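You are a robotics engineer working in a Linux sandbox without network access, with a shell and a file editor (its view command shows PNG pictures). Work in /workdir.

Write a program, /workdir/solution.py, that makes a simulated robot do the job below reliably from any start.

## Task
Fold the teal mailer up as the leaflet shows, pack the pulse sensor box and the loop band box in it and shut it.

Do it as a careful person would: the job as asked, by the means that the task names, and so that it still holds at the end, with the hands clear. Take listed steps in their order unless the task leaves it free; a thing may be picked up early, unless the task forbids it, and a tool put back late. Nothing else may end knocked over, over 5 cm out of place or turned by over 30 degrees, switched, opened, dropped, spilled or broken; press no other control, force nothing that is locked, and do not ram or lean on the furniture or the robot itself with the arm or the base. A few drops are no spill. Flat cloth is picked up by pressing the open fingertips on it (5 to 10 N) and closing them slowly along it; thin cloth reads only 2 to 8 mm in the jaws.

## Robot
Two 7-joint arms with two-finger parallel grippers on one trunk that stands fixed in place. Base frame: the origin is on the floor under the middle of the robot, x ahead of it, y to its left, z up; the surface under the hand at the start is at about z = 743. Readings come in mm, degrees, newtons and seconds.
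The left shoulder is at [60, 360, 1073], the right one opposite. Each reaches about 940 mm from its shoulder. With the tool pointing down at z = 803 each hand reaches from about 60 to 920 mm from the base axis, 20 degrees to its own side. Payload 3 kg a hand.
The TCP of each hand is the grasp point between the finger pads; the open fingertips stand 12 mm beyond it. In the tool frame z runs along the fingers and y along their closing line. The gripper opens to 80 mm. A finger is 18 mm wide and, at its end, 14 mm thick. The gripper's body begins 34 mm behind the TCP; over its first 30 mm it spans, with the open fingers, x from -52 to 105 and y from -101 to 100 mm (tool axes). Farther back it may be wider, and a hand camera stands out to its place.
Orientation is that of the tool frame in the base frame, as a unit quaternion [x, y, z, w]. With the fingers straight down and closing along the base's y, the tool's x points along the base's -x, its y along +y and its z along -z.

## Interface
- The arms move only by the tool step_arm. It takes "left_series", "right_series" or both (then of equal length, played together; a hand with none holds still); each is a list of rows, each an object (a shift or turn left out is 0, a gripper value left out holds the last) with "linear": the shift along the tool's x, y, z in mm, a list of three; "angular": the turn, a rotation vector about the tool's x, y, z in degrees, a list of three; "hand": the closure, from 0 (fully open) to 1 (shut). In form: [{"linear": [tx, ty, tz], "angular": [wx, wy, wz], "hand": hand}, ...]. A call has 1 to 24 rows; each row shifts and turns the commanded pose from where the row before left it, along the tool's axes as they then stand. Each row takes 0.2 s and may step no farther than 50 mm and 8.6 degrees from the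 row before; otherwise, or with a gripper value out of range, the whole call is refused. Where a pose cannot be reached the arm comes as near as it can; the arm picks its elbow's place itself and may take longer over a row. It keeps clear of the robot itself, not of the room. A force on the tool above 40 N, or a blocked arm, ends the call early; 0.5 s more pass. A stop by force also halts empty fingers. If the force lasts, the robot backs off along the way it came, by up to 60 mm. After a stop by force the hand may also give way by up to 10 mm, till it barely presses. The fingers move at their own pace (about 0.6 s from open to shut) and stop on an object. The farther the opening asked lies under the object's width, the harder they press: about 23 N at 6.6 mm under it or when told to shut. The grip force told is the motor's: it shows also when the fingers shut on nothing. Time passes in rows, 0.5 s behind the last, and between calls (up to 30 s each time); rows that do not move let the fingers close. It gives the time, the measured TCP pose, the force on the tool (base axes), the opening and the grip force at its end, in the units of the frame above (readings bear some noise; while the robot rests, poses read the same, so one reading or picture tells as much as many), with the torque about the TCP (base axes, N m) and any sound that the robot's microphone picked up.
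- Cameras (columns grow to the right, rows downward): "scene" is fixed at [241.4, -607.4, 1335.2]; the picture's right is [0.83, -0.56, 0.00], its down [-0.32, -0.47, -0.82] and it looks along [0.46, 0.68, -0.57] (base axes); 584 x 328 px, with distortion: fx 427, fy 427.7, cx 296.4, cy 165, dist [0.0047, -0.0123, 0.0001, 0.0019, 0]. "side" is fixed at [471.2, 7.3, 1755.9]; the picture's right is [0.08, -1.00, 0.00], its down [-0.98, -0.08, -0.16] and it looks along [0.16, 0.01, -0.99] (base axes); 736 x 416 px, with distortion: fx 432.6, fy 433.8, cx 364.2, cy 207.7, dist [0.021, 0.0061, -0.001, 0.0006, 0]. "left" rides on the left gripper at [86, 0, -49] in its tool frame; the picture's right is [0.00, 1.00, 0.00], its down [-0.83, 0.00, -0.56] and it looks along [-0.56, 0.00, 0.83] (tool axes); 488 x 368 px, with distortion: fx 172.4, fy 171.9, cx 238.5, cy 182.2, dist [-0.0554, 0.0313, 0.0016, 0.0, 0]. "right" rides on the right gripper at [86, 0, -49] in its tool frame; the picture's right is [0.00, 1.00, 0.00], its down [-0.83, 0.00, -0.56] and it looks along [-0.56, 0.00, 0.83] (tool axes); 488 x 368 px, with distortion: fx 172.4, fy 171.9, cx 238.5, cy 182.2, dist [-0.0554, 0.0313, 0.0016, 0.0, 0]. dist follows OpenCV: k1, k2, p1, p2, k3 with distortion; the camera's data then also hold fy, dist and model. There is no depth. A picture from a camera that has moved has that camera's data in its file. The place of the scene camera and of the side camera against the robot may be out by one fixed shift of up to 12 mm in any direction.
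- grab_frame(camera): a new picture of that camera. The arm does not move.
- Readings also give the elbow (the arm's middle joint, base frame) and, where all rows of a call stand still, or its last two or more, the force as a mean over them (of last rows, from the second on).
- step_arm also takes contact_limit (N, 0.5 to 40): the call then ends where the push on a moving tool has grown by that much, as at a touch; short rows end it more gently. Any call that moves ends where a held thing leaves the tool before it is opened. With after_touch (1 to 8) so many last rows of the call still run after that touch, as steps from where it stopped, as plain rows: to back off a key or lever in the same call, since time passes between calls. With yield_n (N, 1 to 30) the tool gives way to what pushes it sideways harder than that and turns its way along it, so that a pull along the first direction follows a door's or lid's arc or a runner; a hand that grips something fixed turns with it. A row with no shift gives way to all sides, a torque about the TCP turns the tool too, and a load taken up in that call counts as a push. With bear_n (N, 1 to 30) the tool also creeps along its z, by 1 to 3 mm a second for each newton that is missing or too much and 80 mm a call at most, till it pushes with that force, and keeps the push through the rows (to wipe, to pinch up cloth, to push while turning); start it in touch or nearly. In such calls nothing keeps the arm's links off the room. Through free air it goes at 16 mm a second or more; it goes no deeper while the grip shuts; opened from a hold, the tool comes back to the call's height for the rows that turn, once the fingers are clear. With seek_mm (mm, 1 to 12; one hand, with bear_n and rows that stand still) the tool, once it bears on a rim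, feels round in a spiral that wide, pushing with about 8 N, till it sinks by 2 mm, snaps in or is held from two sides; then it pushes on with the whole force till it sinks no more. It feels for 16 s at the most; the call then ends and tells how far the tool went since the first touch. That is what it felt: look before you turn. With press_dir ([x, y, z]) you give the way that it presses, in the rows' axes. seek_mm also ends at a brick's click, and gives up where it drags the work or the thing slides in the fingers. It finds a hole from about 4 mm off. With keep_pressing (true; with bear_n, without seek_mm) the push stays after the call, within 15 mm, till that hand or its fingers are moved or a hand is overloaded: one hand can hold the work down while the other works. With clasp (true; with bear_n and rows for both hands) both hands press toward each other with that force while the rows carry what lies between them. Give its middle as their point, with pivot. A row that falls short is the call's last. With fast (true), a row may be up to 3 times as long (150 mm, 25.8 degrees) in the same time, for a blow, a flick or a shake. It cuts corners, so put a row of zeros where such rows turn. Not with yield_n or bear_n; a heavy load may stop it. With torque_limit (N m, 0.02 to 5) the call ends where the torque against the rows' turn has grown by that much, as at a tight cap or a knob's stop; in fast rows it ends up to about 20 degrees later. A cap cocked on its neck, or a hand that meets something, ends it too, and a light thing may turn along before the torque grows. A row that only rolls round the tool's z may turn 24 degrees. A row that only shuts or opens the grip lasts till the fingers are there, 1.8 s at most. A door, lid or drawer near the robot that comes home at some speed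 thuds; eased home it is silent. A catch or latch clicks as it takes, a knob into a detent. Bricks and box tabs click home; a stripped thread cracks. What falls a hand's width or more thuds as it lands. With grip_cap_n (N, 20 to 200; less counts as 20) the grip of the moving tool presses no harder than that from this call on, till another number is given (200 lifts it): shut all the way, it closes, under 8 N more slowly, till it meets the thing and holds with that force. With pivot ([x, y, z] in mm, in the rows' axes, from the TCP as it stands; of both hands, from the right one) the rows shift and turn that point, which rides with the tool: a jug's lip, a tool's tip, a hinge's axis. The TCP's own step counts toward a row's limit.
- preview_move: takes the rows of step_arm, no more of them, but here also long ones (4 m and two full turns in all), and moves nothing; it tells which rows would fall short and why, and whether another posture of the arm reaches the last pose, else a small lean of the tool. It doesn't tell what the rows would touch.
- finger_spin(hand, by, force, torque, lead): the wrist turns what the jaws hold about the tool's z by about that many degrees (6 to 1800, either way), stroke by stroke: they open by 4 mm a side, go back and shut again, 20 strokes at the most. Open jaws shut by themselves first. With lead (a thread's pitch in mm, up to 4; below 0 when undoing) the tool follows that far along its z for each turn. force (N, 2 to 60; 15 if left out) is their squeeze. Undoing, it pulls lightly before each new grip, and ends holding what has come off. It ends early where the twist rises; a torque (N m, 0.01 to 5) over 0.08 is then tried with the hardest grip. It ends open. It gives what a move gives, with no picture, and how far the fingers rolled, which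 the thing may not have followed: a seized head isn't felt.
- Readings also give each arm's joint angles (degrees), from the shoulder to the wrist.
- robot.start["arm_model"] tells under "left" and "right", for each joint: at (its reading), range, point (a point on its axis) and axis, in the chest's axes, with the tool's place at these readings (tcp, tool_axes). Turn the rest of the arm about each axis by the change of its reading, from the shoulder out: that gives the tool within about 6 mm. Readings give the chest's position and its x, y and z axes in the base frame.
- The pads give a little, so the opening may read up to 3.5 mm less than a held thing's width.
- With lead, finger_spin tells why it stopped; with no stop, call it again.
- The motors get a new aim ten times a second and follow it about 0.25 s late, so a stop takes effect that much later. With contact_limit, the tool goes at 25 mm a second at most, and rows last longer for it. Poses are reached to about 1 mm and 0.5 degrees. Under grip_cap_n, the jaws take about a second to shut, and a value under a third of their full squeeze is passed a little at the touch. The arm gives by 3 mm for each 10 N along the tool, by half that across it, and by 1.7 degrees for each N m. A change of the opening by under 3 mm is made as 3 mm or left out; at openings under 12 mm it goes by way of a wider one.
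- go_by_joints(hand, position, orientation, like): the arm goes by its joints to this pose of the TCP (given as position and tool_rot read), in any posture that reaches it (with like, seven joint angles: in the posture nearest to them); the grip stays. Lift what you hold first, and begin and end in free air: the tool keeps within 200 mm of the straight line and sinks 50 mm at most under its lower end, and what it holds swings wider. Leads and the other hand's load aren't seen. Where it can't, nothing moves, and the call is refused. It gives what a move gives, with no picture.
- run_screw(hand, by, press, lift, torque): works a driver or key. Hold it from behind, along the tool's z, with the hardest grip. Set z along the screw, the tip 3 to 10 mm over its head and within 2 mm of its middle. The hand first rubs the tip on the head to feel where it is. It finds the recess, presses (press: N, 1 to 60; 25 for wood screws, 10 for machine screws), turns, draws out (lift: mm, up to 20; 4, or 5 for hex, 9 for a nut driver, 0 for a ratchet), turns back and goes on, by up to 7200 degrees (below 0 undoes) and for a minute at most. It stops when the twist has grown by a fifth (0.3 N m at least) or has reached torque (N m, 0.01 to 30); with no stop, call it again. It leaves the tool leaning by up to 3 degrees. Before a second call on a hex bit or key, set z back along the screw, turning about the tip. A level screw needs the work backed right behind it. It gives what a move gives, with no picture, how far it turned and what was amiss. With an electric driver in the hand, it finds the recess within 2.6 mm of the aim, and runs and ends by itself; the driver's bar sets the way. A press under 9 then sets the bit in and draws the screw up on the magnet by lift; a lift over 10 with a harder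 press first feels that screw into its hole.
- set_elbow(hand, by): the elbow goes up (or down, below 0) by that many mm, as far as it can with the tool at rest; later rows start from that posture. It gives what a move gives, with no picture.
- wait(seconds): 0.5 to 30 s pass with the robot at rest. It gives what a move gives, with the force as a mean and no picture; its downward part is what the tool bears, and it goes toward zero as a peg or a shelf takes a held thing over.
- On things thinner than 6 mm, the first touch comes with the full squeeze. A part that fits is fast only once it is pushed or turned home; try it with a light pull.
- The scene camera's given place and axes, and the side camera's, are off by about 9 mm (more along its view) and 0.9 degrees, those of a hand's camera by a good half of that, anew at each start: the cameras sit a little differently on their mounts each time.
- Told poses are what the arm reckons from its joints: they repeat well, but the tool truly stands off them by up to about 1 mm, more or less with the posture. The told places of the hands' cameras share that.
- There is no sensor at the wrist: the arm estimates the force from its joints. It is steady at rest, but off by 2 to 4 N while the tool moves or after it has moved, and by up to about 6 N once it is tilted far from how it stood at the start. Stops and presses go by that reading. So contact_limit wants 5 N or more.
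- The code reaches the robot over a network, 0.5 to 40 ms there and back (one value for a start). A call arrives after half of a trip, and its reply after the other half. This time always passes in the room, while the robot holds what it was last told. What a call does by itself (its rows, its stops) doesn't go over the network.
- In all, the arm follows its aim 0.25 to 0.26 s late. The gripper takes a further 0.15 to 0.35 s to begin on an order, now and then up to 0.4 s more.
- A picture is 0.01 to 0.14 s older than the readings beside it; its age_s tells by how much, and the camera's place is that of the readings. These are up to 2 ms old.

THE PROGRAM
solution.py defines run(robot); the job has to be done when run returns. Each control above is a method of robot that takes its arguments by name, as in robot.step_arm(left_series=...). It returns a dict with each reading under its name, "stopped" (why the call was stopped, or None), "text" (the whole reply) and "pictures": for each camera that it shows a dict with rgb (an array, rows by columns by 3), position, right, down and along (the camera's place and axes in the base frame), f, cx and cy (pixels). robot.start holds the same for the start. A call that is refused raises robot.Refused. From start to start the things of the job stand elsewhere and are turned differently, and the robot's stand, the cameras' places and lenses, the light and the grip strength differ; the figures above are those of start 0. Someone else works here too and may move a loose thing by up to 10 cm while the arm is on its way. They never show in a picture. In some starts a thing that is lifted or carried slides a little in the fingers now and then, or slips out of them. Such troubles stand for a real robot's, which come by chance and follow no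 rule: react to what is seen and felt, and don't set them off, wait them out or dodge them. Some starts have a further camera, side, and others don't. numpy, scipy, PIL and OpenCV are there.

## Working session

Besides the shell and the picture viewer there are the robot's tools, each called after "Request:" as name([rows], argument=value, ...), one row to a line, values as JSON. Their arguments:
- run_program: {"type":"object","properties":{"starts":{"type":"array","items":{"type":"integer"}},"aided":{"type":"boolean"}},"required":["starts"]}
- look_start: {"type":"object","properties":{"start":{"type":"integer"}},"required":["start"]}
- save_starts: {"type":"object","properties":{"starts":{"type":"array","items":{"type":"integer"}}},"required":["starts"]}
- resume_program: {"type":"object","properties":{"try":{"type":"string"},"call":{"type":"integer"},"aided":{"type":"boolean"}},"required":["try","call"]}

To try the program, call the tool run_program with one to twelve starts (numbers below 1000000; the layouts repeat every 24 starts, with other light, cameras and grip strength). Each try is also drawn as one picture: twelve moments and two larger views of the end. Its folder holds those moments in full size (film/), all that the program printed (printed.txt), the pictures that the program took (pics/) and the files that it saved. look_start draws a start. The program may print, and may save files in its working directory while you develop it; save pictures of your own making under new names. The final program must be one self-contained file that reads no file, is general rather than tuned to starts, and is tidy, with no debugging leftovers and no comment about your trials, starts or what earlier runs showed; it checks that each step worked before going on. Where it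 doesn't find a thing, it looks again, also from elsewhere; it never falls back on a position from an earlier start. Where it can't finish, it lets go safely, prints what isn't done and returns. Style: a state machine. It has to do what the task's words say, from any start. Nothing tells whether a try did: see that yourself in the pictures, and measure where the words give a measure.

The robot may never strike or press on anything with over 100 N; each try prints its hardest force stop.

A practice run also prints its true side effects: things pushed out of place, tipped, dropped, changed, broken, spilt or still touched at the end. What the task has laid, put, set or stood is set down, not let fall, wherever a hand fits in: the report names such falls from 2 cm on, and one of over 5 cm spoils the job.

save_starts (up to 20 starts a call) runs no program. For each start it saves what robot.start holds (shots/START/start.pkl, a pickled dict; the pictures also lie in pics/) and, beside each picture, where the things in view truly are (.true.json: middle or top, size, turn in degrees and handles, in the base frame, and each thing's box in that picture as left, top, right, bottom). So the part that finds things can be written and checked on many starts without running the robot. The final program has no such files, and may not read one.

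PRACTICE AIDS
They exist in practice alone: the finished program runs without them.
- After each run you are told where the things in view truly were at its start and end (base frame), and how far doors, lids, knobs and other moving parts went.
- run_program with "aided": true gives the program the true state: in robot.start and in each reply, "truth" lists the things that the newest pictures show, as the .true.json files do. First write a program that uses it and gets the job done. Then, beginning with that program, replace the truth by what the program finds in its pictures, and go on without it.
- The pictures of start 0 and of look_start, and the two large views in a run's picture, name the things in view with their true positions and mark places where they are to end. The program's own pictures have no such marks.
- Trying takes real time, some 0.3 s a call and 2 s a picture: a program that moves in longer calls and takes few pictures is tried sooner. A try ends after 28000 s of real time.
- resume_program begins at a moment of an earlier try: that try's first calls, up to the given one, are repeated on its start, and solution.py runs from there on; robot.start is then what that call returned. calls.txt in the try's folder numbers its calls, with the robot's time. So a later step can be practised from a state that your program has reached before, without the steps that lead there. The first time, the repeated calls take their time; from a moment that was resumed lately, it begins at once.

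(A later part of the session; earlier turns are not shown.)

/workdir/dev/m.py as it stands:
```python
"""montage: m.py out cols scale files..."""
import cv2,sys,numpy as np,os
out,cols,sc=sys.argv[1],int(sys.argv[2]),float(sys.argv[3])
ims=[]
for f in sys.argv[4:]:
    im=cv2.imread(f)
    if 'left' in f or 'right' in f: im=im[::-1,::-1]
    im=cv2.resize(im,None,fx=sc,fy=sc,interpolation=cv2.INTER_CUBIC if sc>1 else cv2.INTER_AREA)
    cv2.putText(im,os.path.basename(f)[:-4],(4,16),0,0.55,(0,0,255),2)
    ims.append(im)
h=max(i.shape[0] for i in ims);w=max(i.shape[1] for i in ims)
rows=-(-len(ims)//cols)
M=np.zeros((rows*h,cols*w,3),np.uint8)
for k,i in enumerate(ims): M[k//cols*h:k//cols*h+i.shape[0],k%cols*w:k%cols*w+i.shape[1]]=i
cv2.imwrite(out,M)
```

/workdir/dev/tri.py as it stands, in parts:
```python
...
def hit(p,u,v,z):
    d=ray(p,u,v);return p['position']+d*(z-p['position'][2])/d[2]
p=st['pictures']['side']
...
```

View /workdir/view/a.png

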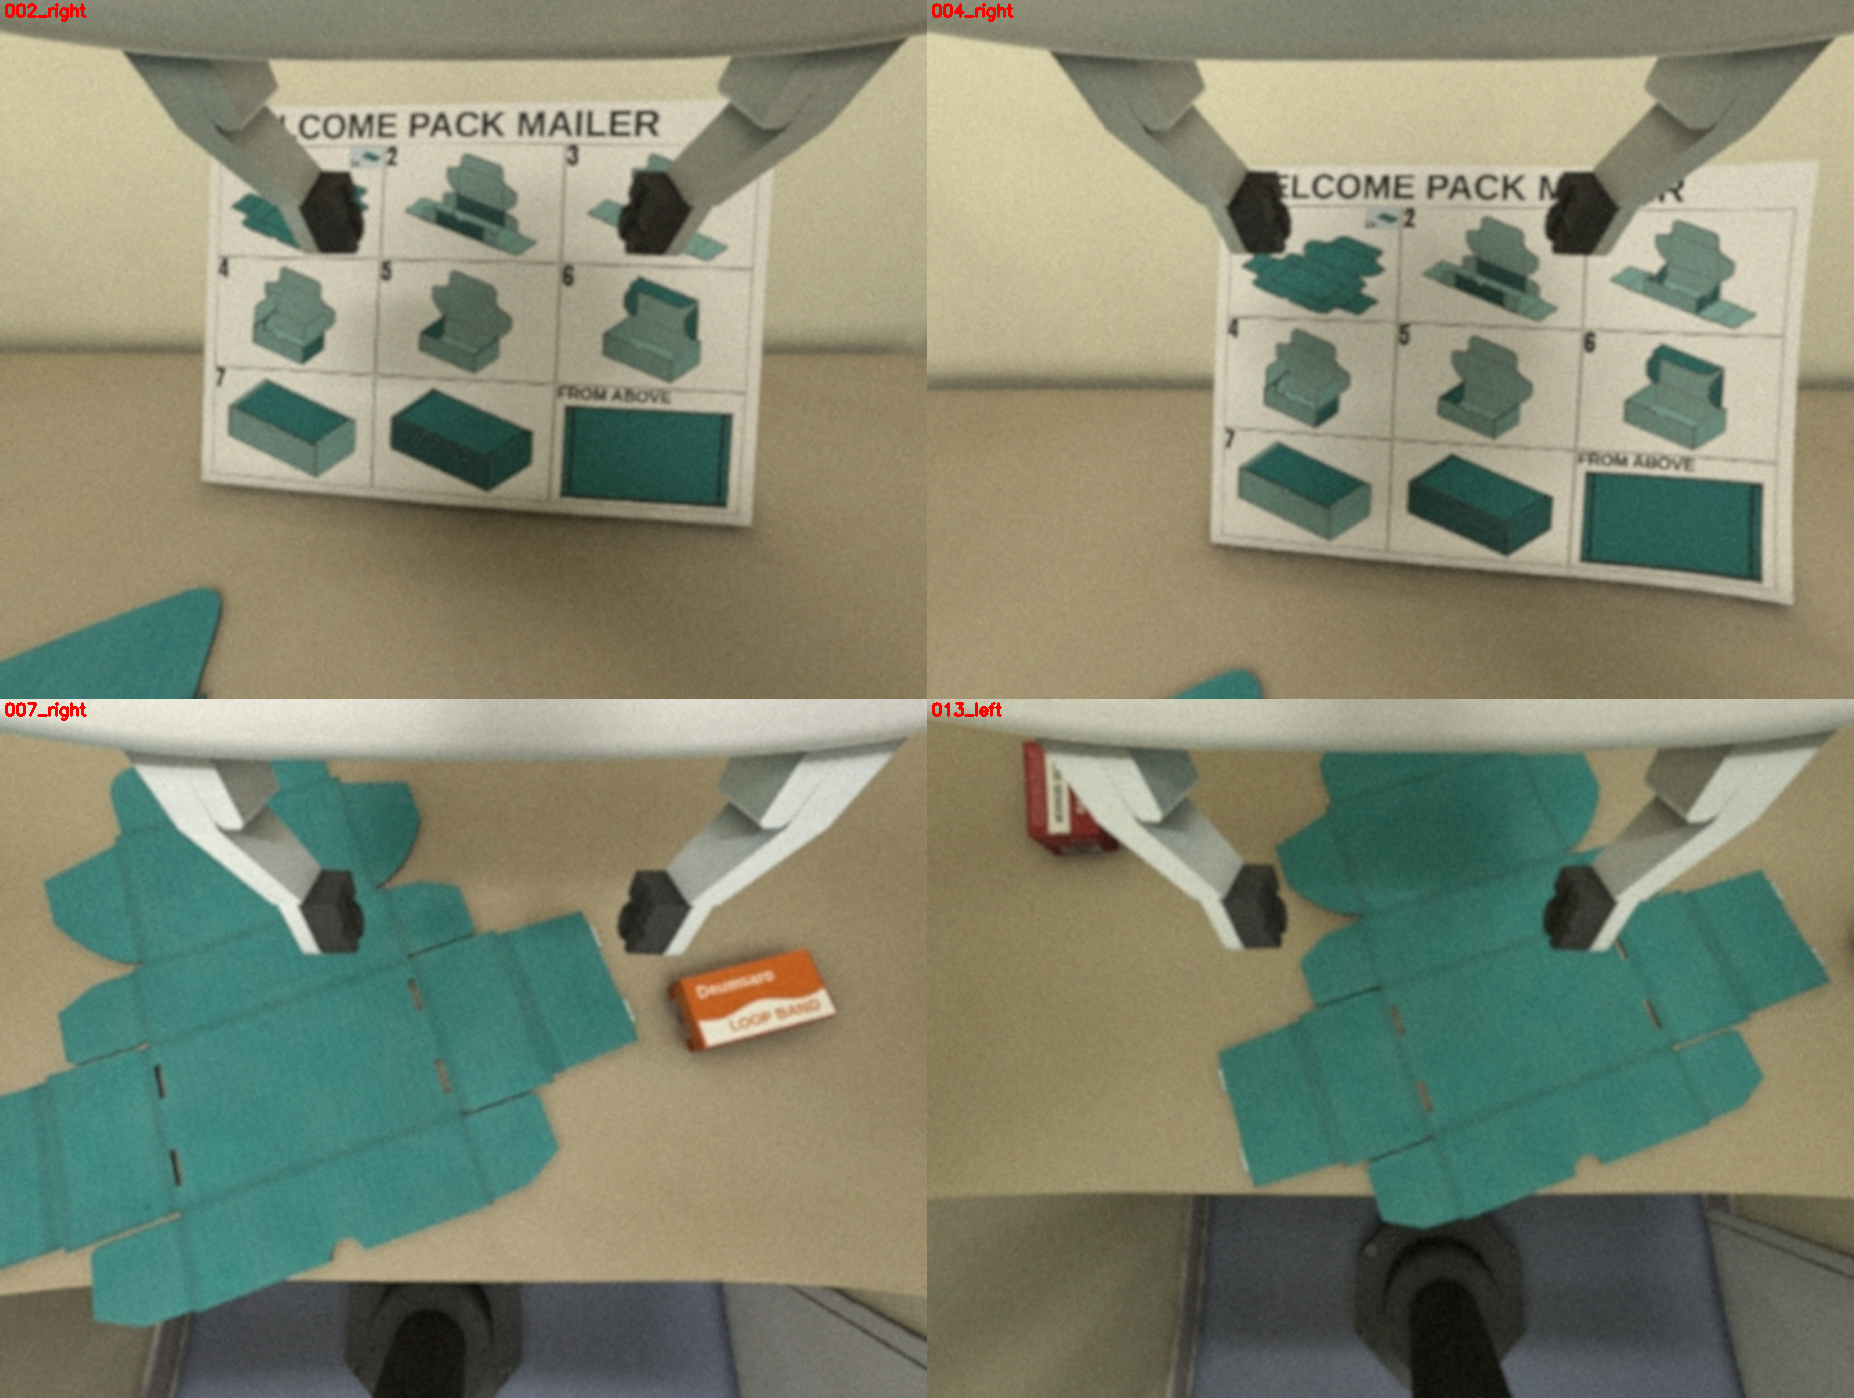

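```bash
cd /workdir; cat > dev/geo.py <<'E'
import json,pickle,glob,numpy as np,collections,ast
acc=collections.defaultdict(list)
def add(T):
    if 'teal mailer left inner wall' not in T or 'teal mailer right inner wall' not in T: return
    l=np.array(T['teal mailer left inner wall']['centre']);r=np.array(T['teal mailer right inner wall']['centre'])
    u=(r-l)/np.linalg.norm(r-l);v=np.array([-u[1],u[0],0]);c=(l+r)/2
    for n,t in T.items():
        for k in('centre','pivot','handles','top'):
            if k in t and 'mailer' in n:
                p=np.array(t[k]).reshape(3)-c;acc[n,k].append([p@u,p@v,p[2]])
for s in range(24):
    T={}
    for f in glob.glob(f'shots/{s}/pics/*.true.json'):
        for t in json.load(open(f))['things']: T[t['name']]=t
    if s==0:
        for l in open('runs/003_start0/printed.txt'):
            if l.startswith('[{'):
                for t in ast.literal_eval(l): T[t['name']]=t
    add(T)
for k in sorted(acc): print(k,np.mean(acc[k],0).round(1),len(acc[k]))
E
python3 dev/geo.py
cat > dev/ortho.py <<'E'
import pickle,numpy as np,cv2
P=pickle.load(open('runs/003_start0/pics.pkl','rb'))
def proj(p,X):
    d=X-p['position'];z=d@p['along'];x=d@p['right']/z;y=d@p['down']/z
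    k1,k2,p1,p2,k3=p['dist'];r2=x*x+y*y;g=1+k1*r2+k2*r2*r2
    return p['cx']+p['f']*(x*g+2*p1*x*y+p2*(r2+2*x*x)),p['cy']+p['fy']*(y*g+p1*(r2+2*y*y)+2*p2*x*y)
a=np.radians(-70.45);u=np.array([np.cos(a),np.sin(a),0]);v=np.array([-u[1],u[0],0]);c=np.array([567.8,10.5,746])
S=3
U,V=np.meshgrid(np.arange(-250*S,250*S)/S,np.arange(320*S,-140*S,-1)/S)
X=c+U[...,None]*u+V[...,None]*v
outs=[]
for p in (P[2],P[3]):
    x,y=proj(p,X);outs.append(cv2.remap(p['rgb'][...,::-1].copy(),x.astype('f'),y.astype('f'),cv2.INTER_CUBIC))
im=np.where((V<60)[...,None],outs[0],outs[1]).copy()
for g in range(-250,250,50):
    cv2.line(im,((g+250)*S,0),((g+250)*S,im.shape[0]),(0,0,255),1);cv2.putText(im,str(g),((g+250)*S+2,14),0,.5,(0,0,255))
for g in range(-100,320,50):
    cv2.line(im,(0,(320-g)*S),(im.shape[1],(320-g)*S),(0,0,255),1);cv2.putText(im,str(g),(2,(320-g)*S-2),0,.5,(0,0,255))
cv2.imwrite('view/a.png',im)
E
python3 dev/ortho.py
```

```text
('teal mailer', 'centre') [-0.   0.1  0. ] 13
('teal mailer back wall', 'centre') [-0.1 87.2  0. ] 9
('teal mailer back wall', 'pivot') [ 0.  56.4  0. ] 9
('teal mailer front wall', 'centre') [ -0.1 -86.7   0. ] 10
('teal mailer front wall', 'pivot') [ -0.1 -56.4   0. ] 10
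('teal mailer inside', 'top') [-0.1  4.   1.5] 13
('teal mailer left back ear', 'centre') [-120.1   85.7    0. ] 12
('teal mailer left back ear', 'handles') [-139.4   81.7    0. ] 12
('teal mailer left back ear', 'pivot') [-95.   87.6   0. ] 12
('teal mailer left front ear', 'centre') [-120.   -85.5    0. ] 12
('teal mailer left front ear', 'handles') [-139.5  -81.8    0. ] 12
('teal mailer left front ear', 'pivot') [-94.9 -87.8   0. ] 12
('teal mailer left inner wall', 'centre') [-196.1    0.     0. ] 13
('teal mailer left inner wall', 'handles') [-2.184e+02  1.000e-01  0.000e+00] 13
('teal mailer left inner wall', 'pivot') [-1.662e+02  1.000e-01  0.000e+00] 13
('teal mailer left lid wing', 'centre') [-109.3  173.4    0. ] 7
('teal mailer left lid wing', 'handles') [-131.1  184.6    0. ] 7
('teal mailer left lid wing', 'pivot') [-87.  170.9   0. ] 7
('teal mailer left outer wall', 'centre') [-129.1   -0.     0. ] 12
('teal mailer left outer wall', 'pivot') [-98.3   0.1   0. ] 12
('teal mailer left wall top', 'centre') [-162.9   -0.     0. ] 13
('teal mailer left wall top', 'pivot') [-1.593e+02  1.000e-01  0.000e+00] 13
('teal mailer lid', 'centre') [  0.2 173.2   0. ] 2
('teal mailer lid', 'pivot') [ -0.2 117.8   0. ] 2
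('teal mailer right back ear', 'centre') [119.9  85.5   0. ] 11
('teal mailer right back ear', 'handles') [139.4  81.8   0. ] 11
('teal mailer right back ear', 'pivot') [95.  87.6  0. ] 11
('teal mailer right front ear', 'centre') [119.7 -85.8   0. ] 12
('teal mailer right front ear', 'handles') [139.3 -82.    0. ] 12
('teal mailer right front ear', 'pivot') [ 94.8 -87.7   0. ] 12
('teal mailer right inner wall', 'centre') [196.1  -0.    0. ] 13
('teal mailer right inner wall', 'handles') [ 2.184e+02 -1.000e-01  0.000e+00] 13
('teal mailer right inner wall', 'pivot') [166.1  -0.2   0. ] 13
('teal mailer right lid wing', 'centre') [109.6 173.4   0. ] 7
('teal mailer right lid wing', 'handles') [131.1 184.6   0. ] 7
('teal mailer right lid wing', 'pivot') [ 86.9 170.9   0. ] 7
('teal mailer right outer wall', 'centre') [128.8   0.    0. ] 13
('teal mailer right outer wall', 'pivot') [98.2 -0.   0. ] 13
('teal mailer right wall top', 'centre') [162.9  -0.    0. ] 13
('teal mailer right wall top', 'pivot') [159.3   0.    0. ] 13
('teal mailer tuck flap', 'centre') [  0.8 254.9   0. ] 1
('teal mailer tuck flap', 'handles') [  0.3 274.2   0. ] 1
('teal mailer tuck flap', 'pivot') [  0.6 227.4   0. ] 1
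```

View /workdir/view/a.png

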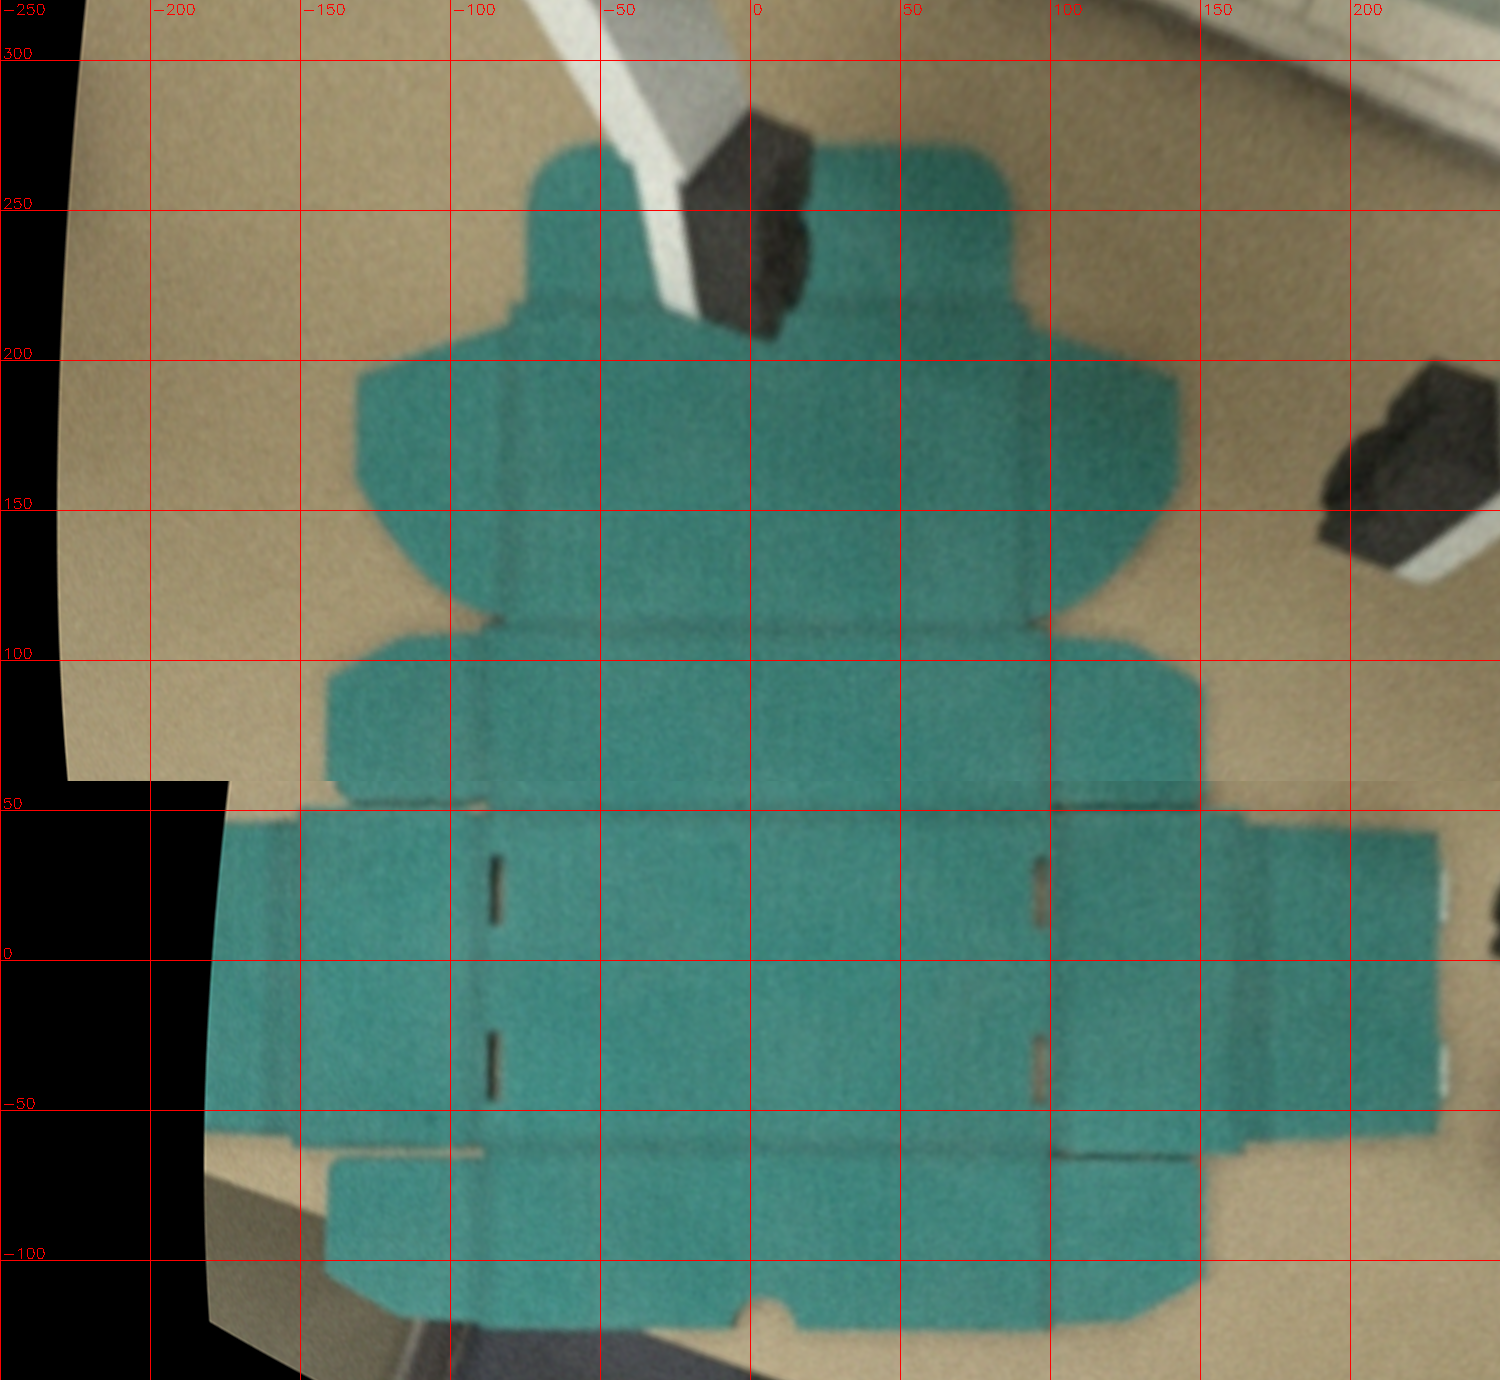

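```bash
cd /workdir
cat > dev/xlib.py <<'E'
import numpy as np, pickle, time
from scipy.spatial.transform import Rotation as Rot
HANDS=('left','right')
def rot(axis,deg):
    a=np.array(axis,float); return Rot.from_rotvec(a/np.linalg.norm(a)*np.radians(deg)).as_matrix()
def tool(cam,lean=0,toward=0):
    """camera side at heading cam; the body leans by lean toward heading"""
    R=rot([0,0,1],cam)@np.diag([1.,-1,-1])
    t=np.radians(toward)
    return rot([-np.sin(t),np.cos(t),0],lean)@R
class X:
    def __init__(s,robot):
        s.r=robot; s.last=robot.start; s.T={}; s.pics=[]
        s.cmd={h:s.meas(h) for h in HANDS}; s.tr(robot.start)
    def tr(s,r):
        for t in r.get('truth') or []: s.T[t['name'].replace('teal mailer ','')]=t
    def meas(s,h): return np.array(s.last[h+'_position'],float),Rot.from_quat(s.last[h+'_tool_rot']).as_matrix()
    def frame(s,c,yaw): s.c=np.array(c,float); s.M=rot([0,0,1],yaw)
    def loc(s,h): p,R=s.meas(h); return s.M.T@(p-s.c)
    def F(s,h): return s.M.T@np.array(s.last[h+'_force'])
    def W(s,p,R,tip=(0,0,12)):
        return s.c+s.M@(np.array(p,float)-R@np.array(tip,float)),s.M@R
    def go(s,speed=200,turn=40,grip={},**kw):
        paths={h:kw.pop(h) for h in HANDS if h in kw}
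        paths={h:(p if isinstance(p,list) else [p]) for h,p in paths.items()}
        for h in grip:
            if h not in paths: paths[h]=[s.cmd[h]]
        m=max(map(len,paths.values()))
        rows={h:[] for h in paths}; cur=dict(s.cmd)
        for k in range(m):
            seg={}
            for h,P in paths.items():
                p,R=P[min(k,len(P)-1)]
                seg[h]=(p-cur[h][0],Rot.from_matrix(cur[h][1].T@R).as_rotvec(degrees=True),cur[h][1]); cur[h]=(p,R)
            n=int(max(1,*[np.ceil(max(np.linalg.norm(d)/(speed*.2),np.linalg.norm(rv)/(turn*.2))-1e-6) for d,rv,_ in seg.values()]))
            for h,(d,rv,R0) in seg.items():
                for i in range(n):
                    Ri=R0@Rot.from_rotvec(rv*i/n,degrees=True).as_matrix()
                    row={'linear':(Ri.T@d/n).tolist(),'angular':(rv/n).tolist()}
                    if h in grip: row['hand']=1-grip[h]/80
                    rows[h].append(row)
        N=len(next(iter(rows.values())))
        for i in range(0,N,24):
            s.last=s.r.step_arm(**{h+'_series':r[i:i+24] for h,r in rows.items()},**kw); s.tr(s.last)
            ex=[l for l in s.last['text'].split('\n') if not l.startswith(('left_','right_','clock','chest')) and 'joints allow' not in l]
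            if ex: print('  !',' | '.join(ex)[:300])
            if s.last['stopped'] or 'out of reach' in s.last['text'] or 'bear_n' in kw:
                for h in paths: s.cmd[h]=s.meas(h)
                return False
        s.cmd.update(cur); return True
    def rel(s,h,d): return s.cmd[h][0]+s.M@np.array(d,float),s.cmd[h][1]
    def pic(s,*cams):
        for c in cams:
            r=s.r.grab_frame(camera=c); s.tr(r); s.pics.append((c,r['pictures'][c]))
    def ang(s,*names): return ' '.join(f"{n}={s.T[n]['now']:.0f}" for n in (names or s.T) if n in s.T and 'now' in s.T[n] and (names or abs(s.T[n]['now'])>0.9))
    def say(s,tag,*hs):
        m=s.T['teal mailer']
        print(tag,*[f"{h[0]} {s.loc(h).round(1)} F{s.F(h).round(1)}" for h in hs],'|',m['centre'],m['yaw'],m['tilt'],s.ang())
    def wait(s,t): s.last=s.r.wait(seconds=t); s.tr(s.last)
E
cat > dev/e1.py <<'E'
def run(robot):
    x=X(robot); x.frame([567.8,10.5,743],-70.45)
    RL=tool(180,10,180)
    RR=tool(-90)
    x.go(left=x.W([-195,0,25],RL),right=x.W([60,-128,25],RR),grip={'right':0})
    x.go(left=x.W([-195,0,-5],RL),speed=10,contact_limit=6); x.say('touch','left')
    x.go(left=x.rel('left',[0,0,-3]),speed=10); x.say('3more','left')
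    x.wait(1); x.say('wait','left')
    x.go(left=x.rel('left',[0,0,0])); x.say('zero','left')
    x.go(left=x.rel('left',[0,0,0])); x.say('zero','left')
    x.go(right=x.W([60,-131,-5],RR),speed=10,contact_limit=6); x.say('touch','left','right')
    for k in range(4):
        x.go(right=x.rel('right',[0,0,1])); x.say('up1','right')
    x.go(right=x.W([60,-131,0.7],RR)); x.say('at','right')
    for k in range(6):
        x.go(right=x.rel('right',[0,1.2,0])); x.say('in','left','right')
    for a in range(5,41,5):
        r=58
        x.go(right=x.W([60,-56.4-9-r*np.cos(np.radians(a)),0.7+r*np.sin(np.radians(a))],RR),speed=25); x.say(f'a{a}','right')
    x.pic('side'); x.say('pic')
    x.pic('scene','left','right'); x.say('pic')
E
cat dev/xlib.py dev/e1.py > solution.py
```

```text
(no output)
```

Request:
run_program(starts=[0], aided=true)

```text
start 0: the program ran to its end; ended at 29 s after 30 calls; force stops 0; side effects: member box left inner is still touched; picture: runs/004_start0/film.png
truly, at the start (base frame, mm): teal mailer middle [568.0, 10.0, 745.0], turned -70.0 degrees; pulse sensor box middle [747.0, 370.0, 752.0], turned -172.0 degrees; teal mailer inside top [572.0, 12.0, 746.0], turned -70.0 degrees; loop band box middle [621.0, -292.0, 752.0], turned -76.0 degrees; teal mailer right front ear middle [527.0, -131.0, 745.0], turned to -0.0 degrees (shut 90.0, open 0.0); teal mailer right outer wall middle [611.0, -111.0, 745.0], turned to -0.0 degrees (shut 90.0, open 0.0); teal mailer right wall top middle [622.0, -143.0, 745.0], turned to 0.0 degrees (shut 90.0, open 0.0); teal mailer left inner wall middle [502.0, 195.0, 745.0], turned to 0.0 degrees (shut 90.0, open 0.0); teal mailer right inner wall middle [633.0, -174.0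, 745.0], turned to 0.0 degrees (shut 90.0, open 0.0); teal mailer front wall middle [486.0, -18.0, 745.0], turned to 0.0 degrees (shut 90.0, open 0.0); teal mailer left wall top middle [514.0, 164.0, 745.0], turned to 0.0 degrees (shut 90.0, open 0.0); teal mailer left outer wall middle [525.0, 132.0, 745.0], turned to -0.0 degrees (shut 90.0, open 0.0); teal mailer left front ear middle [447.0, 95.0, 745.0], turned to -0.0 degrees (shut 90.0, open 0.0); teal mailer right back ear middle [689.0, -74.0, 745.0], turned to 0.0 degrees (shut 90.0, open 0.0); teal mailer left back ear middle [609.0, 152.0, 745.0], turned to 0.0 degrees (shut 90.0, open 0.0); teal mailer back wall middle [650.0, 40.0, 745.0], turned to -0.0 degrees (shut 90.0, open 0.0)
truly, at the end (base frame, mm): teal mailer middle [570.0, 11.0, 745.0], turned -70.0 degrees; pulse sensor box middle [747.0, 370.0, 752.0], turned -172.0 degrees; teal mailer inside top [574.0, 13.0, 747.0], turned -70.0 degrees; loop band box middle [621.0, -292.0, 752.0], turned -76.0 degrees; teal mailer left inner wall middle [503.0, 196.0, 745.0], turned to 0.0 degrees (shut 90.0, open 0.0); teal mailer left wall top middle [515.0, 164.0, 745.0], turned to -0.0 degrees (shut 90.0, open 0.0); teal mailer left outer wall middle [526.0, 133.0, 745.0], turned to -0.0 degrees (shut 90.0, open 0.0); teal mailer right front ear middle [531.0, -131.0, 745.0], turned to 0.0 degrees (shut 90.0, open 0.0); teal mailer front wall middle [489.0, -18.0, 745.0], turned to -0.0 degrees (shut 90.0, open 0.0); teal mailer left front ear middle [449.0, 95.0, 745.0], turned to 0.0 degrees (shut 90.0, open 0.0); teal mailer left back ear middle [610.0, 153.0, 745.0], turned to 0.0 degrees (shut 90.0, open 0.0); teal mailer right outer wall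 middle [614.0, -110.0, 745.0], turned to 0.0 degrees (shut 90.0, open 0.0); teal mailer right wall top middle [626.0, -142.0, 745.0], turned to -0.0 degrees (shut 90.0, open 0.0); teal mailer right inner wall middle [637.0, -173.0, 745.0], turned to -0.0 degrees (shut 90.0, open 0.0); teal mailer left lid wing middle [696.0, 173.0, 745.0], turned to 0.0 degrees (shut 90.0, open 0.0); teal mailer right back ear middle [692.0, -72.0, 745.0], turned to 0.0 degrees (shut 90.0, open 0.0)
truly, parts that move: teal mailer right front ear turns from 90 (shut) to 0 (open) degrees: -0 at the start, -0 to -0 on the way, 0 at the end; teal mailer right outer wall turns from 90 (shut) to 0 (open) degrees: -0 at the start, -0 to -0 on the way, 0 at the end; teal mailer right wall top turns from 90 (shut) to 0 (open) degrees: 0 at the start, 0 to 0 on the way, -0 at the end; teal mailer left inner wall turns from 90 (shut) to 0 (open) degrees: 0 at the start, 0 to 0 on the way, 0 at the end; teal mailer right inner wall turns from 90 (shut) to 0 (open) degrees: 0 at the start, 0 to 0 on the way, -0 at the end; teal mailer front wall turns from 90 (shut) to 0 (open) degrees: 0 at the start, 0 to 0 on the way, -0 at the end; teal mailer left wall top turns from 90 (shut) to 0 (open) degrees: 0 at the start, 0 to 0 on the way, -0 at the end; teal mailer left outer wall turns from 90 (shut) to 0 (open) degrees: -0 at the start, -0 to -0 on the way, -0 at the end
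196.5    0.7   17.4] F[ 0.5 -0.4  1.5] | [568.0, 11.0, 745.0] -71.0 0 
3more l [-196.5    0.8   17.2] F[ 1.5 -0.6  8.1] | [568.0, 11.0, 745.0] -71.0 0 
wait l [-196.5    0.8   17.2] F[ 1.5 -0.6  7.9] | [568.0, 11.0, 745.0] -71.0 0 
zero l [-196.5    0.8   17.2] F[ 1.7 -0.7  8. ] | [568.0, 11.0, 745.0] -71.0 0 
zero l [-196.5    0.8   17.2] F[ 1.6 -0.6  8. ] | [568.0, 11.0, 745.0] -71.0 0 
  ! stopped in row 15 (right hand): the force on the tool changed by as much as was asked; the commanded pose now lies on the row's line, as far along as the tool got
touch l [-196.6    0.7   17.4] F[-0.1 -0.2  2.1] r [  59.6 -131.    12.4] F[-2.5 -0.2  1. ] | [568.0, 11.0, 745.0] -71.0 0 
up1 r [  59.5 -130.7   13.8] F[-1.9 -0.1 -0.7] | [568.0, 11.0, 745.0] -71.0 0 
up1 r [  59.5 -130.7   14.8] F[-0.5 -0.8 -0.7] | [568.0, 11.0, 745.0] -71.0 0 
up1 r [  59.4 -130.6   15.9] F[-0.1 -1.  -0.4] | [568.0, 11.0, 745.0] -71.0 0 
up1 r [  59.6 -130.7   16.8] F[ 0.9 -1.5 -0.6] | [568.0, 11.0, 745.0] -71.0 0 
at r [  59.7 -130.5   12.8] F[-0.2 -1.4  1.5] | [568.0, 11.0, 745.0] -71.0 0 
in l [-196.5    0.8   17.4] F[ 0.1 -0.1  2. ] r [  59.9 -129.3   12.7] F[-0.2  0.2  0.2] | [568.0, 11.0, 745.0] -71.0 0 
in l [-196.6    0.8   17.4] F[ 0.  -0.2  2.4] r [  60.1 -127.9   12.7] F[ 0.4 -0.  -1.2] | [568.0, 11.0, 745.0] -71.0 0 
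in l [-196.6    0.8   17.4] F[-0.2  0.1  2.1] r [  60.4 -126.5   12.7] F[ 1.1  0.  -0.2] | [568.0, 11.0, 745.0] -71.0 0 
in l [-196.6    0.8   17.4] F[-0.1 -0.2  2.4] r [  60.4 -125.5   12.9] F[ 1.2 -1.1 -0.9] | [569.0, 11.0, 745.0] -70.0 0 
in l [-196.6    0.8   17.4] F[-0.1  0.1  2. ] r [  59.8 -125.1   12.7] F[ 1.  -1.4 -1. ] | [569.0, 11.0, 745.0] -70.0 0 
in l [-196.6    0.8   17.4] F[0.  0.1 2. ] r [  60.1 -123.5   12.9] F[ 1.6 -1.6 -0.5] | [570.0, 11.0, 745.0] -70.0 0 
a5 r [  60.6 -123.3   18. ] F[ 1.  -0.6 -0.7] | [570.0, 11.0, 745.0] -70.0 0 
a10 r [  60.1 -122.6   22.7] F[-1.2 -0.6  0.4] | [570.0, 11.0, 745.0] -70.0 0 
a15 r [  60.2 -121.2   28.1] F[ 0.4 -0.5  0.8] | [570.0, 11.0, 745.0] -70.0 0 
a20 r [  60.5 -119.5   32.9] F[0.2 0.6 0.9] | [570.0, 11.0, 745.0] -70.0 0 
a25 r [  60.2 -117.    37.2] F[ 0.2 -0.4 -0.3] | [570.0, 11.0, 745.0] -70.0 0 
a30 r [  60.3 -115.3   41. ] F[-0.3 -0.2 -1.3] | [570.0, 11.0, 745.0] -70.0 0 
a35 r [  59.4 -112.1   46.6] F[ 0.  -0.8  1.3] | [570.0, 11.0, 745.0] -70.0 0 
a40 r [  60.6 -109.8   50. ] F[-0.3 -1.4 -0.1] | [570.0, 11.0, 745.0] -70.0 0 
pic | [570.0, 11.0, 745.0] -70.0 0 
pic | [570.0, 11.0, 745.0] -70.0 0
```

```bash
cd /workdir; d=$(ls -d runs/* | tail -1); head -22 $d/printed.txt
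```

```text
  ! stopped in row 12 (left hand): the force on the tool changed by as much as was asked; the commanded pose now lies on the row's line, as far along as the tool got
touch l [-196.5    0.7   17.4] F[ 0.5 -0.4  1.5] | [568.0, 11.0, 745.0] -71.0 0 
3more l [-196.5    0.8   17.2] F[ 1.5 -0.6  8.1] | [568.0, 11.0, 745.0] -71.0 0 
wait l [-196.5    0.8   17.2] F[ 1.5 -0.6  7.9] | [568.0, 11.0, 745.0] -71.0 0 
zero l [-196.5    0.8   17.2] F[ 1.7 -0.7  8. ] | [568.0, 11.0, 745.0] -71.0 0 
zero l [-196.5    0.8   17.2] F[ 1.6 -0.6  8. ] | [568.0, 11.0, 745.0] -71.0 0 
  ! stopped in row 15 (right hand): the force on the tool changed by as much as was asked; the commanded pose now lies on the row's line, as far along as the tool got
touch l [-196.6    0.7   17.4] F[-0.1 -0.2  2.1] r [  59.6 -131.    12.4] F[-2.5 -0.2  1. ] | [568.0, 11.0, 745.0] -71.0 0 
up1 r [  59.5 -130.7   13.8] F[-1.9 -0.1 -0.7] | [568.0, 11.0, 745.0] -71.0 0 
up1 r [  59.5 -130.7   14.8] F[-0.5 -0.8 -0.7] | [568.0, 11.0, 745.0] -71.0 0 
up1 r [  59.4 -130.6   15.9] F[-0.1 -1.  -0.4] | [568.0, 11.0, 745.0] -71.0 0 
up1 r [  59.6 -130.7   16.8] F[ 0.9 -1.5 -0.6] | [568.0, 11.0, 745.0] -71.0 0 
at r [  59.7 -130.5   12.8] F[-0.2 -1.4  1.5] | [568.0, 11.0, 745.0] -71.0 0 
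in l [-196.5    0.8   17.4] F[ 0.1 -0.1  2. ] r [  59.9 -129.3   12.7] F[-0.2  0.2  0.2] | [568.0, 11.0, 745.0] -71.0 0 
in l [-196.6    0.8   17.4] F[ 0.  -0.2  2.4] r [  60.1 -127.9   12.7] F[ 0.4 -0.  -1.2] | [568.0, 11.0, 745.0] -71.0 0 
in l [-196.6    0.8   17.4] F[-0.2  0.1  2.1] r [  60.4 -126.5   12.7] F[ 1.1  0.  -0.2] | [568.0, 11.0, 745.0] -71.0 0 
in l [-196.6    0.8   17.4] F[-0.1 -0.2  2.4] r [  60.4 -125.5   12.9] F[ 1.2 -1.1 -0.9] | [569.0, 11.0, 745.0] -70.0 0 
in l [-196.6    0.8   17.4] F[-0.1  0.1  2. ] r [  59.8 -125.1   12.7] F[ 1.  -1.4 -1. ] | [569.0, 11.0, 745.0] -70.0 0 
in l [-196.6    0.8   17.4] F[0.  0.1 2. ] r [  60.1 -123.5   12.9] F[ 1.6 -1.6 -0.5] | [570.0, 11.0, 745.0] -70.0 0 
a5 r [  60.6 -123.3   18. ] F[ 1.  -0.6 -0.7] | [570.0, 11.0, 745.0] -70.0 0 
a10 r [  60.1 -122.6   22.7] F[-1.2 -0.6  0.4] | [570.0, 11.0, 745.0] -70.0 0 
a15 r [  60.2 -121.2   28.1] F[ 0.4 -0.5  0.8] | [570.0, 11.0, 745.0] -70.0 0 
```

```bash
cd /workdir; cat > dev/e1.py <<'E'
def run(robot):
    x=X(robot); x.frame([567.8,10.5,743],-70.45)
    RL=tool(180,10,180)
    RR=tool(-90)
    x.go(left=x.W([-195,0,25],RL),right=x.W([60,-131,25],RR),grip={'right':0})
    x.go(left=x.W([-195,0,-3],RL),right=x.W([60,-131,0.9],RR),speed=20); x.say('touch','left','right')
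    for k in range(4):
        x.go(right=x.rel('right',[0,2,0])); x.say('in','right')
    for a in list(range(3,16,3))+list(range(20,41,10)):
        r=58
        x.go(right=x.W([60,-56.4-9-r*np.cos(np.radians(a)),0.7+r*np.sin(np.radians(a))*.9],RR),speed=25); x.say(f'a{a}','right')
    for v in (-95,-80,-65,-50):
        x.go(right=x.W([60,v,30],RR),speed=50); x.say(f'v{v}','right')
        x.go(right=x.W([60,-125,30],RR),speed=50); x.say(f'back')
    x.wait(10); x.say('10s')
    x.wait(30); x.say('40s')
    x.pic('scene','left','right')
E
cat dev/xlib.py dev/e1.py > solution.py
```

```text
(no output)
```

Request:
run_program(starts=[0], aided=true)

```text
start 0: the program ran to its end; ended at 68 s after 27 calls; force stops 0; side effects: member box left inner is still touched; picture: runs/005_start0/film.png
truly, at the start (base frame, mm): teal mailer middle [568.0, 10.0, 745.0], turned -70.0 degrees; pulse sensor box middle [747.0, 370.0, 752.0], turned -172.0 degrees; teal mailer inside top [572.0, 12.0, 746.0], turned -70.0 degrees; loop band box middle [621.0, -292.0, 752.0], turned -76.0 degrees; teal mailer right front ear middle [527.0, -131.0, 745.0], turned to -0.0 degrees (shut 90.0, open 0.0); teal mailer right outer wall middle [611.0, -111.0, 745.0], turned to -0.0 degrees (shut 90.0, open 0.0); teal mailer right wall top middle [622.0, -143.0, 745.0], turned to 0.0 degrees (shut 90.0, open 0.0); teal mailer left inner wall middle [502.0, 195.0, 745.0], turned to 0.0 degrees (shut 90.0, open 0.0); teal mailer right inner wall middle [633.0, -174.0, 745.0], turned to 0.0 degrees (shut 90.0, open 0.0); teal mailer front wall middle [486.0, -18.0, 745.0], turned to 0.0 degrees (shut 90.0, open 0.0); teal mailer left wall top middle [514.0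, 164.0, 745.0], turned to 0.0 degrees (shut 90.0, open 0.0); teal mailer left outer wall middle [525.0, 132.0, 745.0], turned to -0.0 degrees (shut 90.0, open 0.0); teal mailer left front ear middle [447.0, 95.0, 745.0], turned to -0.0 degrees (shut 90.0, open 0.0); teal mailer right back ear middle [689.0, -74.0, 745.0], turned to 0.0 degrees (shut 90.0, open 0.0); teal mailer left back ear middle [609.0, 152.0, 745.0], turned to 0.0 degrees (shut 90.0, open 0.0); teal mailer back wall middle [650.0, 40.0, 745.0], turned to -0.0 degrees (shut 90.0, open 0.0)
truly, at the end (base frame, mm): teal mailer middle [570.0, 11.0, 745.0], turned -70.0 degrees; pulse sensor box middle [747.0, 370.0, 752.0], turned -172.0 degrees; teal mailer inside top [574.0, 12.0, 747.0], turned -70.0 degrees; loop band box middle [621.0, -292.0, 752.0], turned -76.0 degrees; teal mailer left inner wall middle [504.0, 195.0, 745.0], turned to 0.1 degrees (shut 90.0, open 0.0); teal mailer left wall top middle [515.0, 164.0, 745.0], turned to -0.1 degrees (shut 90.0, open 0.0); teal mailer left outer wall middle [526.0, 132.0, 745.0], turned to -0.0 degrees (shut 90.0, open 0.0); teal mailer front wall middle [488.0, -18.0, 745.0], turned to 0.3 degrees (shut 90.0, open 0.0); teal mailer right front ear middle [530.0, -131.0, 745.0], turned to -0.0 degrees (shut 90.0, open 0.0); teal mailer left front ear middle [449.0, 95.0, 745.0], turned to -0.0 degrees (shut 90.0, open 0.0); teal mailer left back ear middle [610.0, 153.0, 745.0], turned to 0.0 degrees (shut 90.0, open 0.0); teal mailer right outer wall middle [614.0, -110.0, 745.0], turned to -0.0 degrees (shut 90.0, open 0.0); teal mailer right wall top middle [625.0, -142.0, 745.0], turned to -0.0 degrees (shut 90.0, open 0.0); teal mailer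 right inner wall middle [637.0, -174.0, 745.0], turned to -0.0 degrees (shut 90.0, open 0.0); teal mailer left lid wing middle [696.0, 173.0, 745.0], turned to 0.0 degrees (shut 90.0, open 0.0); teal mailer back wall middle [652.0, 41.0, 745.0], turned to -0.0 degrees (shut 90.0, open 0.0)
truly, parts that move: teal mailer right front ear turns from 90 (shut) to 0 (open) degrees: -0 at the start, -0 to -0 on the way, -0 at the end; teal mailer right outer wall turns from 90 (shut) to 0 (open) degrees: -0 at the start, -0 to -0 on the way, -0 at the end; teal mailer right wall top turns from 90 (shut) to 0 (open) degrees: 0 at the start, 0 to 0 on the way, -0 at the end; teal mailer left inner wall turns from 90 (shut) to 0 (open) degrees: 0 at the start, 0 to 0.2 on the way, 0.1 at the end; teal mailer right inner wall turns from 90 (shut) to 0 (open) degrees: 0 at the start, 0 to 0 on the way, -0 at the end; teal mailer front wall turns from 90 (shut) to 0 (open) degrees: 0 at the start, 0 to 0.3 on the way, 0.3 at the end; teal mailer left wall top turns from 90 (shut) to 0 (open) degrees: 0 at the start, -0.1 to 0.1 on the way, -0.1 at the end; teal mailer left outer wall turns from 90 (shut) to 0 (open) degrees: -0 at the start, -0 to 0.1 on the way, -0 at the end
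touch l [-197.5    0.8   16.9] F[-3.1 -7.1 20.1] r [  59.9 -131.6   13.3] F[0.6 1.3 1.5] | [568.0, 11.0, 745.0] -71.0 0 
in r [  59.5 -130.    13.5] F[-1.   0.5  0.7] | [568.0, 11.0, 745.0] -71.0 0 
in r [  59.5 -127.4   12.9] F[-0.3 -0.8  0.4] | [568.0, 11.0, 745.0] -71.0 0 
in r [  59.8 -125.9   13. ] F[-0.1 -1.5  0. ] | [569.0, 11.0, 745.0] -70.0 0 
in r [  59.5 -124.    13.3] F[-0.5 -1.5  0. ] | [570.0, 11.0, 745.0] -70.0 0 
a3 r [  59.9 -123.9   15.5] F[-1.1 -0.7 -1.2] | [570.0, 11.0, 746.0] -70.0 0 
a6 r [  59.6 -123.2   18.3] F[-0.2  0.4 -0.5] | [570.0, 11.0, 745.0] -70.0 0 
a9 r [  59.7 -123.    21. ] F[-0.2  0.1 -0.7] | [570.0, 11.0, 745.0] -70.0 0 
a12 r [  59.8 -122.    24.1] F[ 1.1 -0.3 -1.5] | [570.0, 11.0, 745.0] -70.0 0 
a15 r [  59.7 -122.4   26.2] F[ 0.6 -0.5 -1.2] | [570.0, 11.0, 745.0] -70.0 0 
a20 r [  60.  -120.7   31. ] F[-1.3 -0.5 -1.2] | [570.0, 11.0, 745.0] -70.0 0 
a30 r [  59.6 -116.    39.3] F[ 0.1  0.9 -0.3] | [570.0, 11.0, 745.0] -70.0 0 
a40 r [  59.8 -109.9   46.6] F[-1.   0.1 -1.2] | [570.0, 11.0, 745.0] -70.0 0 
v-95 r [ 60.4 -95.6  42. ] F[-1.9 -1.2  0.1] | [570.0, 11.0, 745.0] -70.0 0 
back | [570.0, 11.0, 745.0] -70.0 0 
v-80 r [ 59.6 -80.7  41.9] F[ 0.9 -0.   0.7] | [570.0, 11.0, 745.0] -70.0 0 
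back | [570.0, 11.0, 745.0] -70.0 0 
v-65 r [ 59.7 -65.8  42. ] F[ 1.7 -0.9  0.1] | [570.0, 11.0, 745.0] -70.0 0 
back | [570.0, 11.0, 745.0] -70.0 0 
v-50 r [ 59.4 -50.1  42. ] F[-0.2  0.3  1.3] | [570.0, 11.0, 745.0] -70.0 0 
back | [570.0, 11.0, 745.0] -70.0 0 
10s | [570.0, 11.0, 745.0] -70.0 0 
40s | [570.0, 11.0, 745.0] -70.0 0
```

```bash
cd /workdir; cat >> dev/xlib.py <<'E'
import builtins
_log=open('log.txt','w')
def print(*a): builtins.print(*a,file=_log,flush=True)
E
cat > dev/e1.py <<'E'
def run(robot):
    x=X(robot); x.frame([567.8,10.5,743],-70.45)
    RL=tool(90,10,90)
    RR=tool(-90)
    x.go(left=x.W([-100,80,200],tool(170)))
    x.go(left=x.W([-10,35,25],RL),right=x.W([30,-131,25],RR),grip={'right':0})
    x.go(left=x.W([-10,35,-3],RL),right=x.W([30,-131,0.6],RR),speed=20); x.say('touch','left','right')
    for k in range(5):
        x.go(right=x.rel('right',[0,2,0])); x.say('in','left','right')
    for a in list(range(3,16,3))+list(range(20,41,10)):
        r=55.6
        x.go(right=x.W([30,-56.4-9-r*np.cos(np.radians(a)),0.7+r*np.sin(np.radians(a))*.9],RR),speed=25); x.say(f'a{a}','right')
    x.pic('scene','left','right')
    for v in (-95,-80,-65,-50):
        x.go(right=x.W([30,v,30],RR),speed=50); x.say(f'v{v}','right')
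        x.go(right=x.W([30,-125,30],RR),speed=50); x.say(f'back')
    x.wait(10); x.say('10s')
    x.pic('scene','left','right')
E
cat dev/xlib.py dev/e1.py > solution.py
cat > dev/log <<'E'
#!/bin/bash
d=$(ls -dt /workdir/runs/* | head -1); echo $d; cat $d/log.txt
E
chmod +x dev/log
```

```text
(no output)
```

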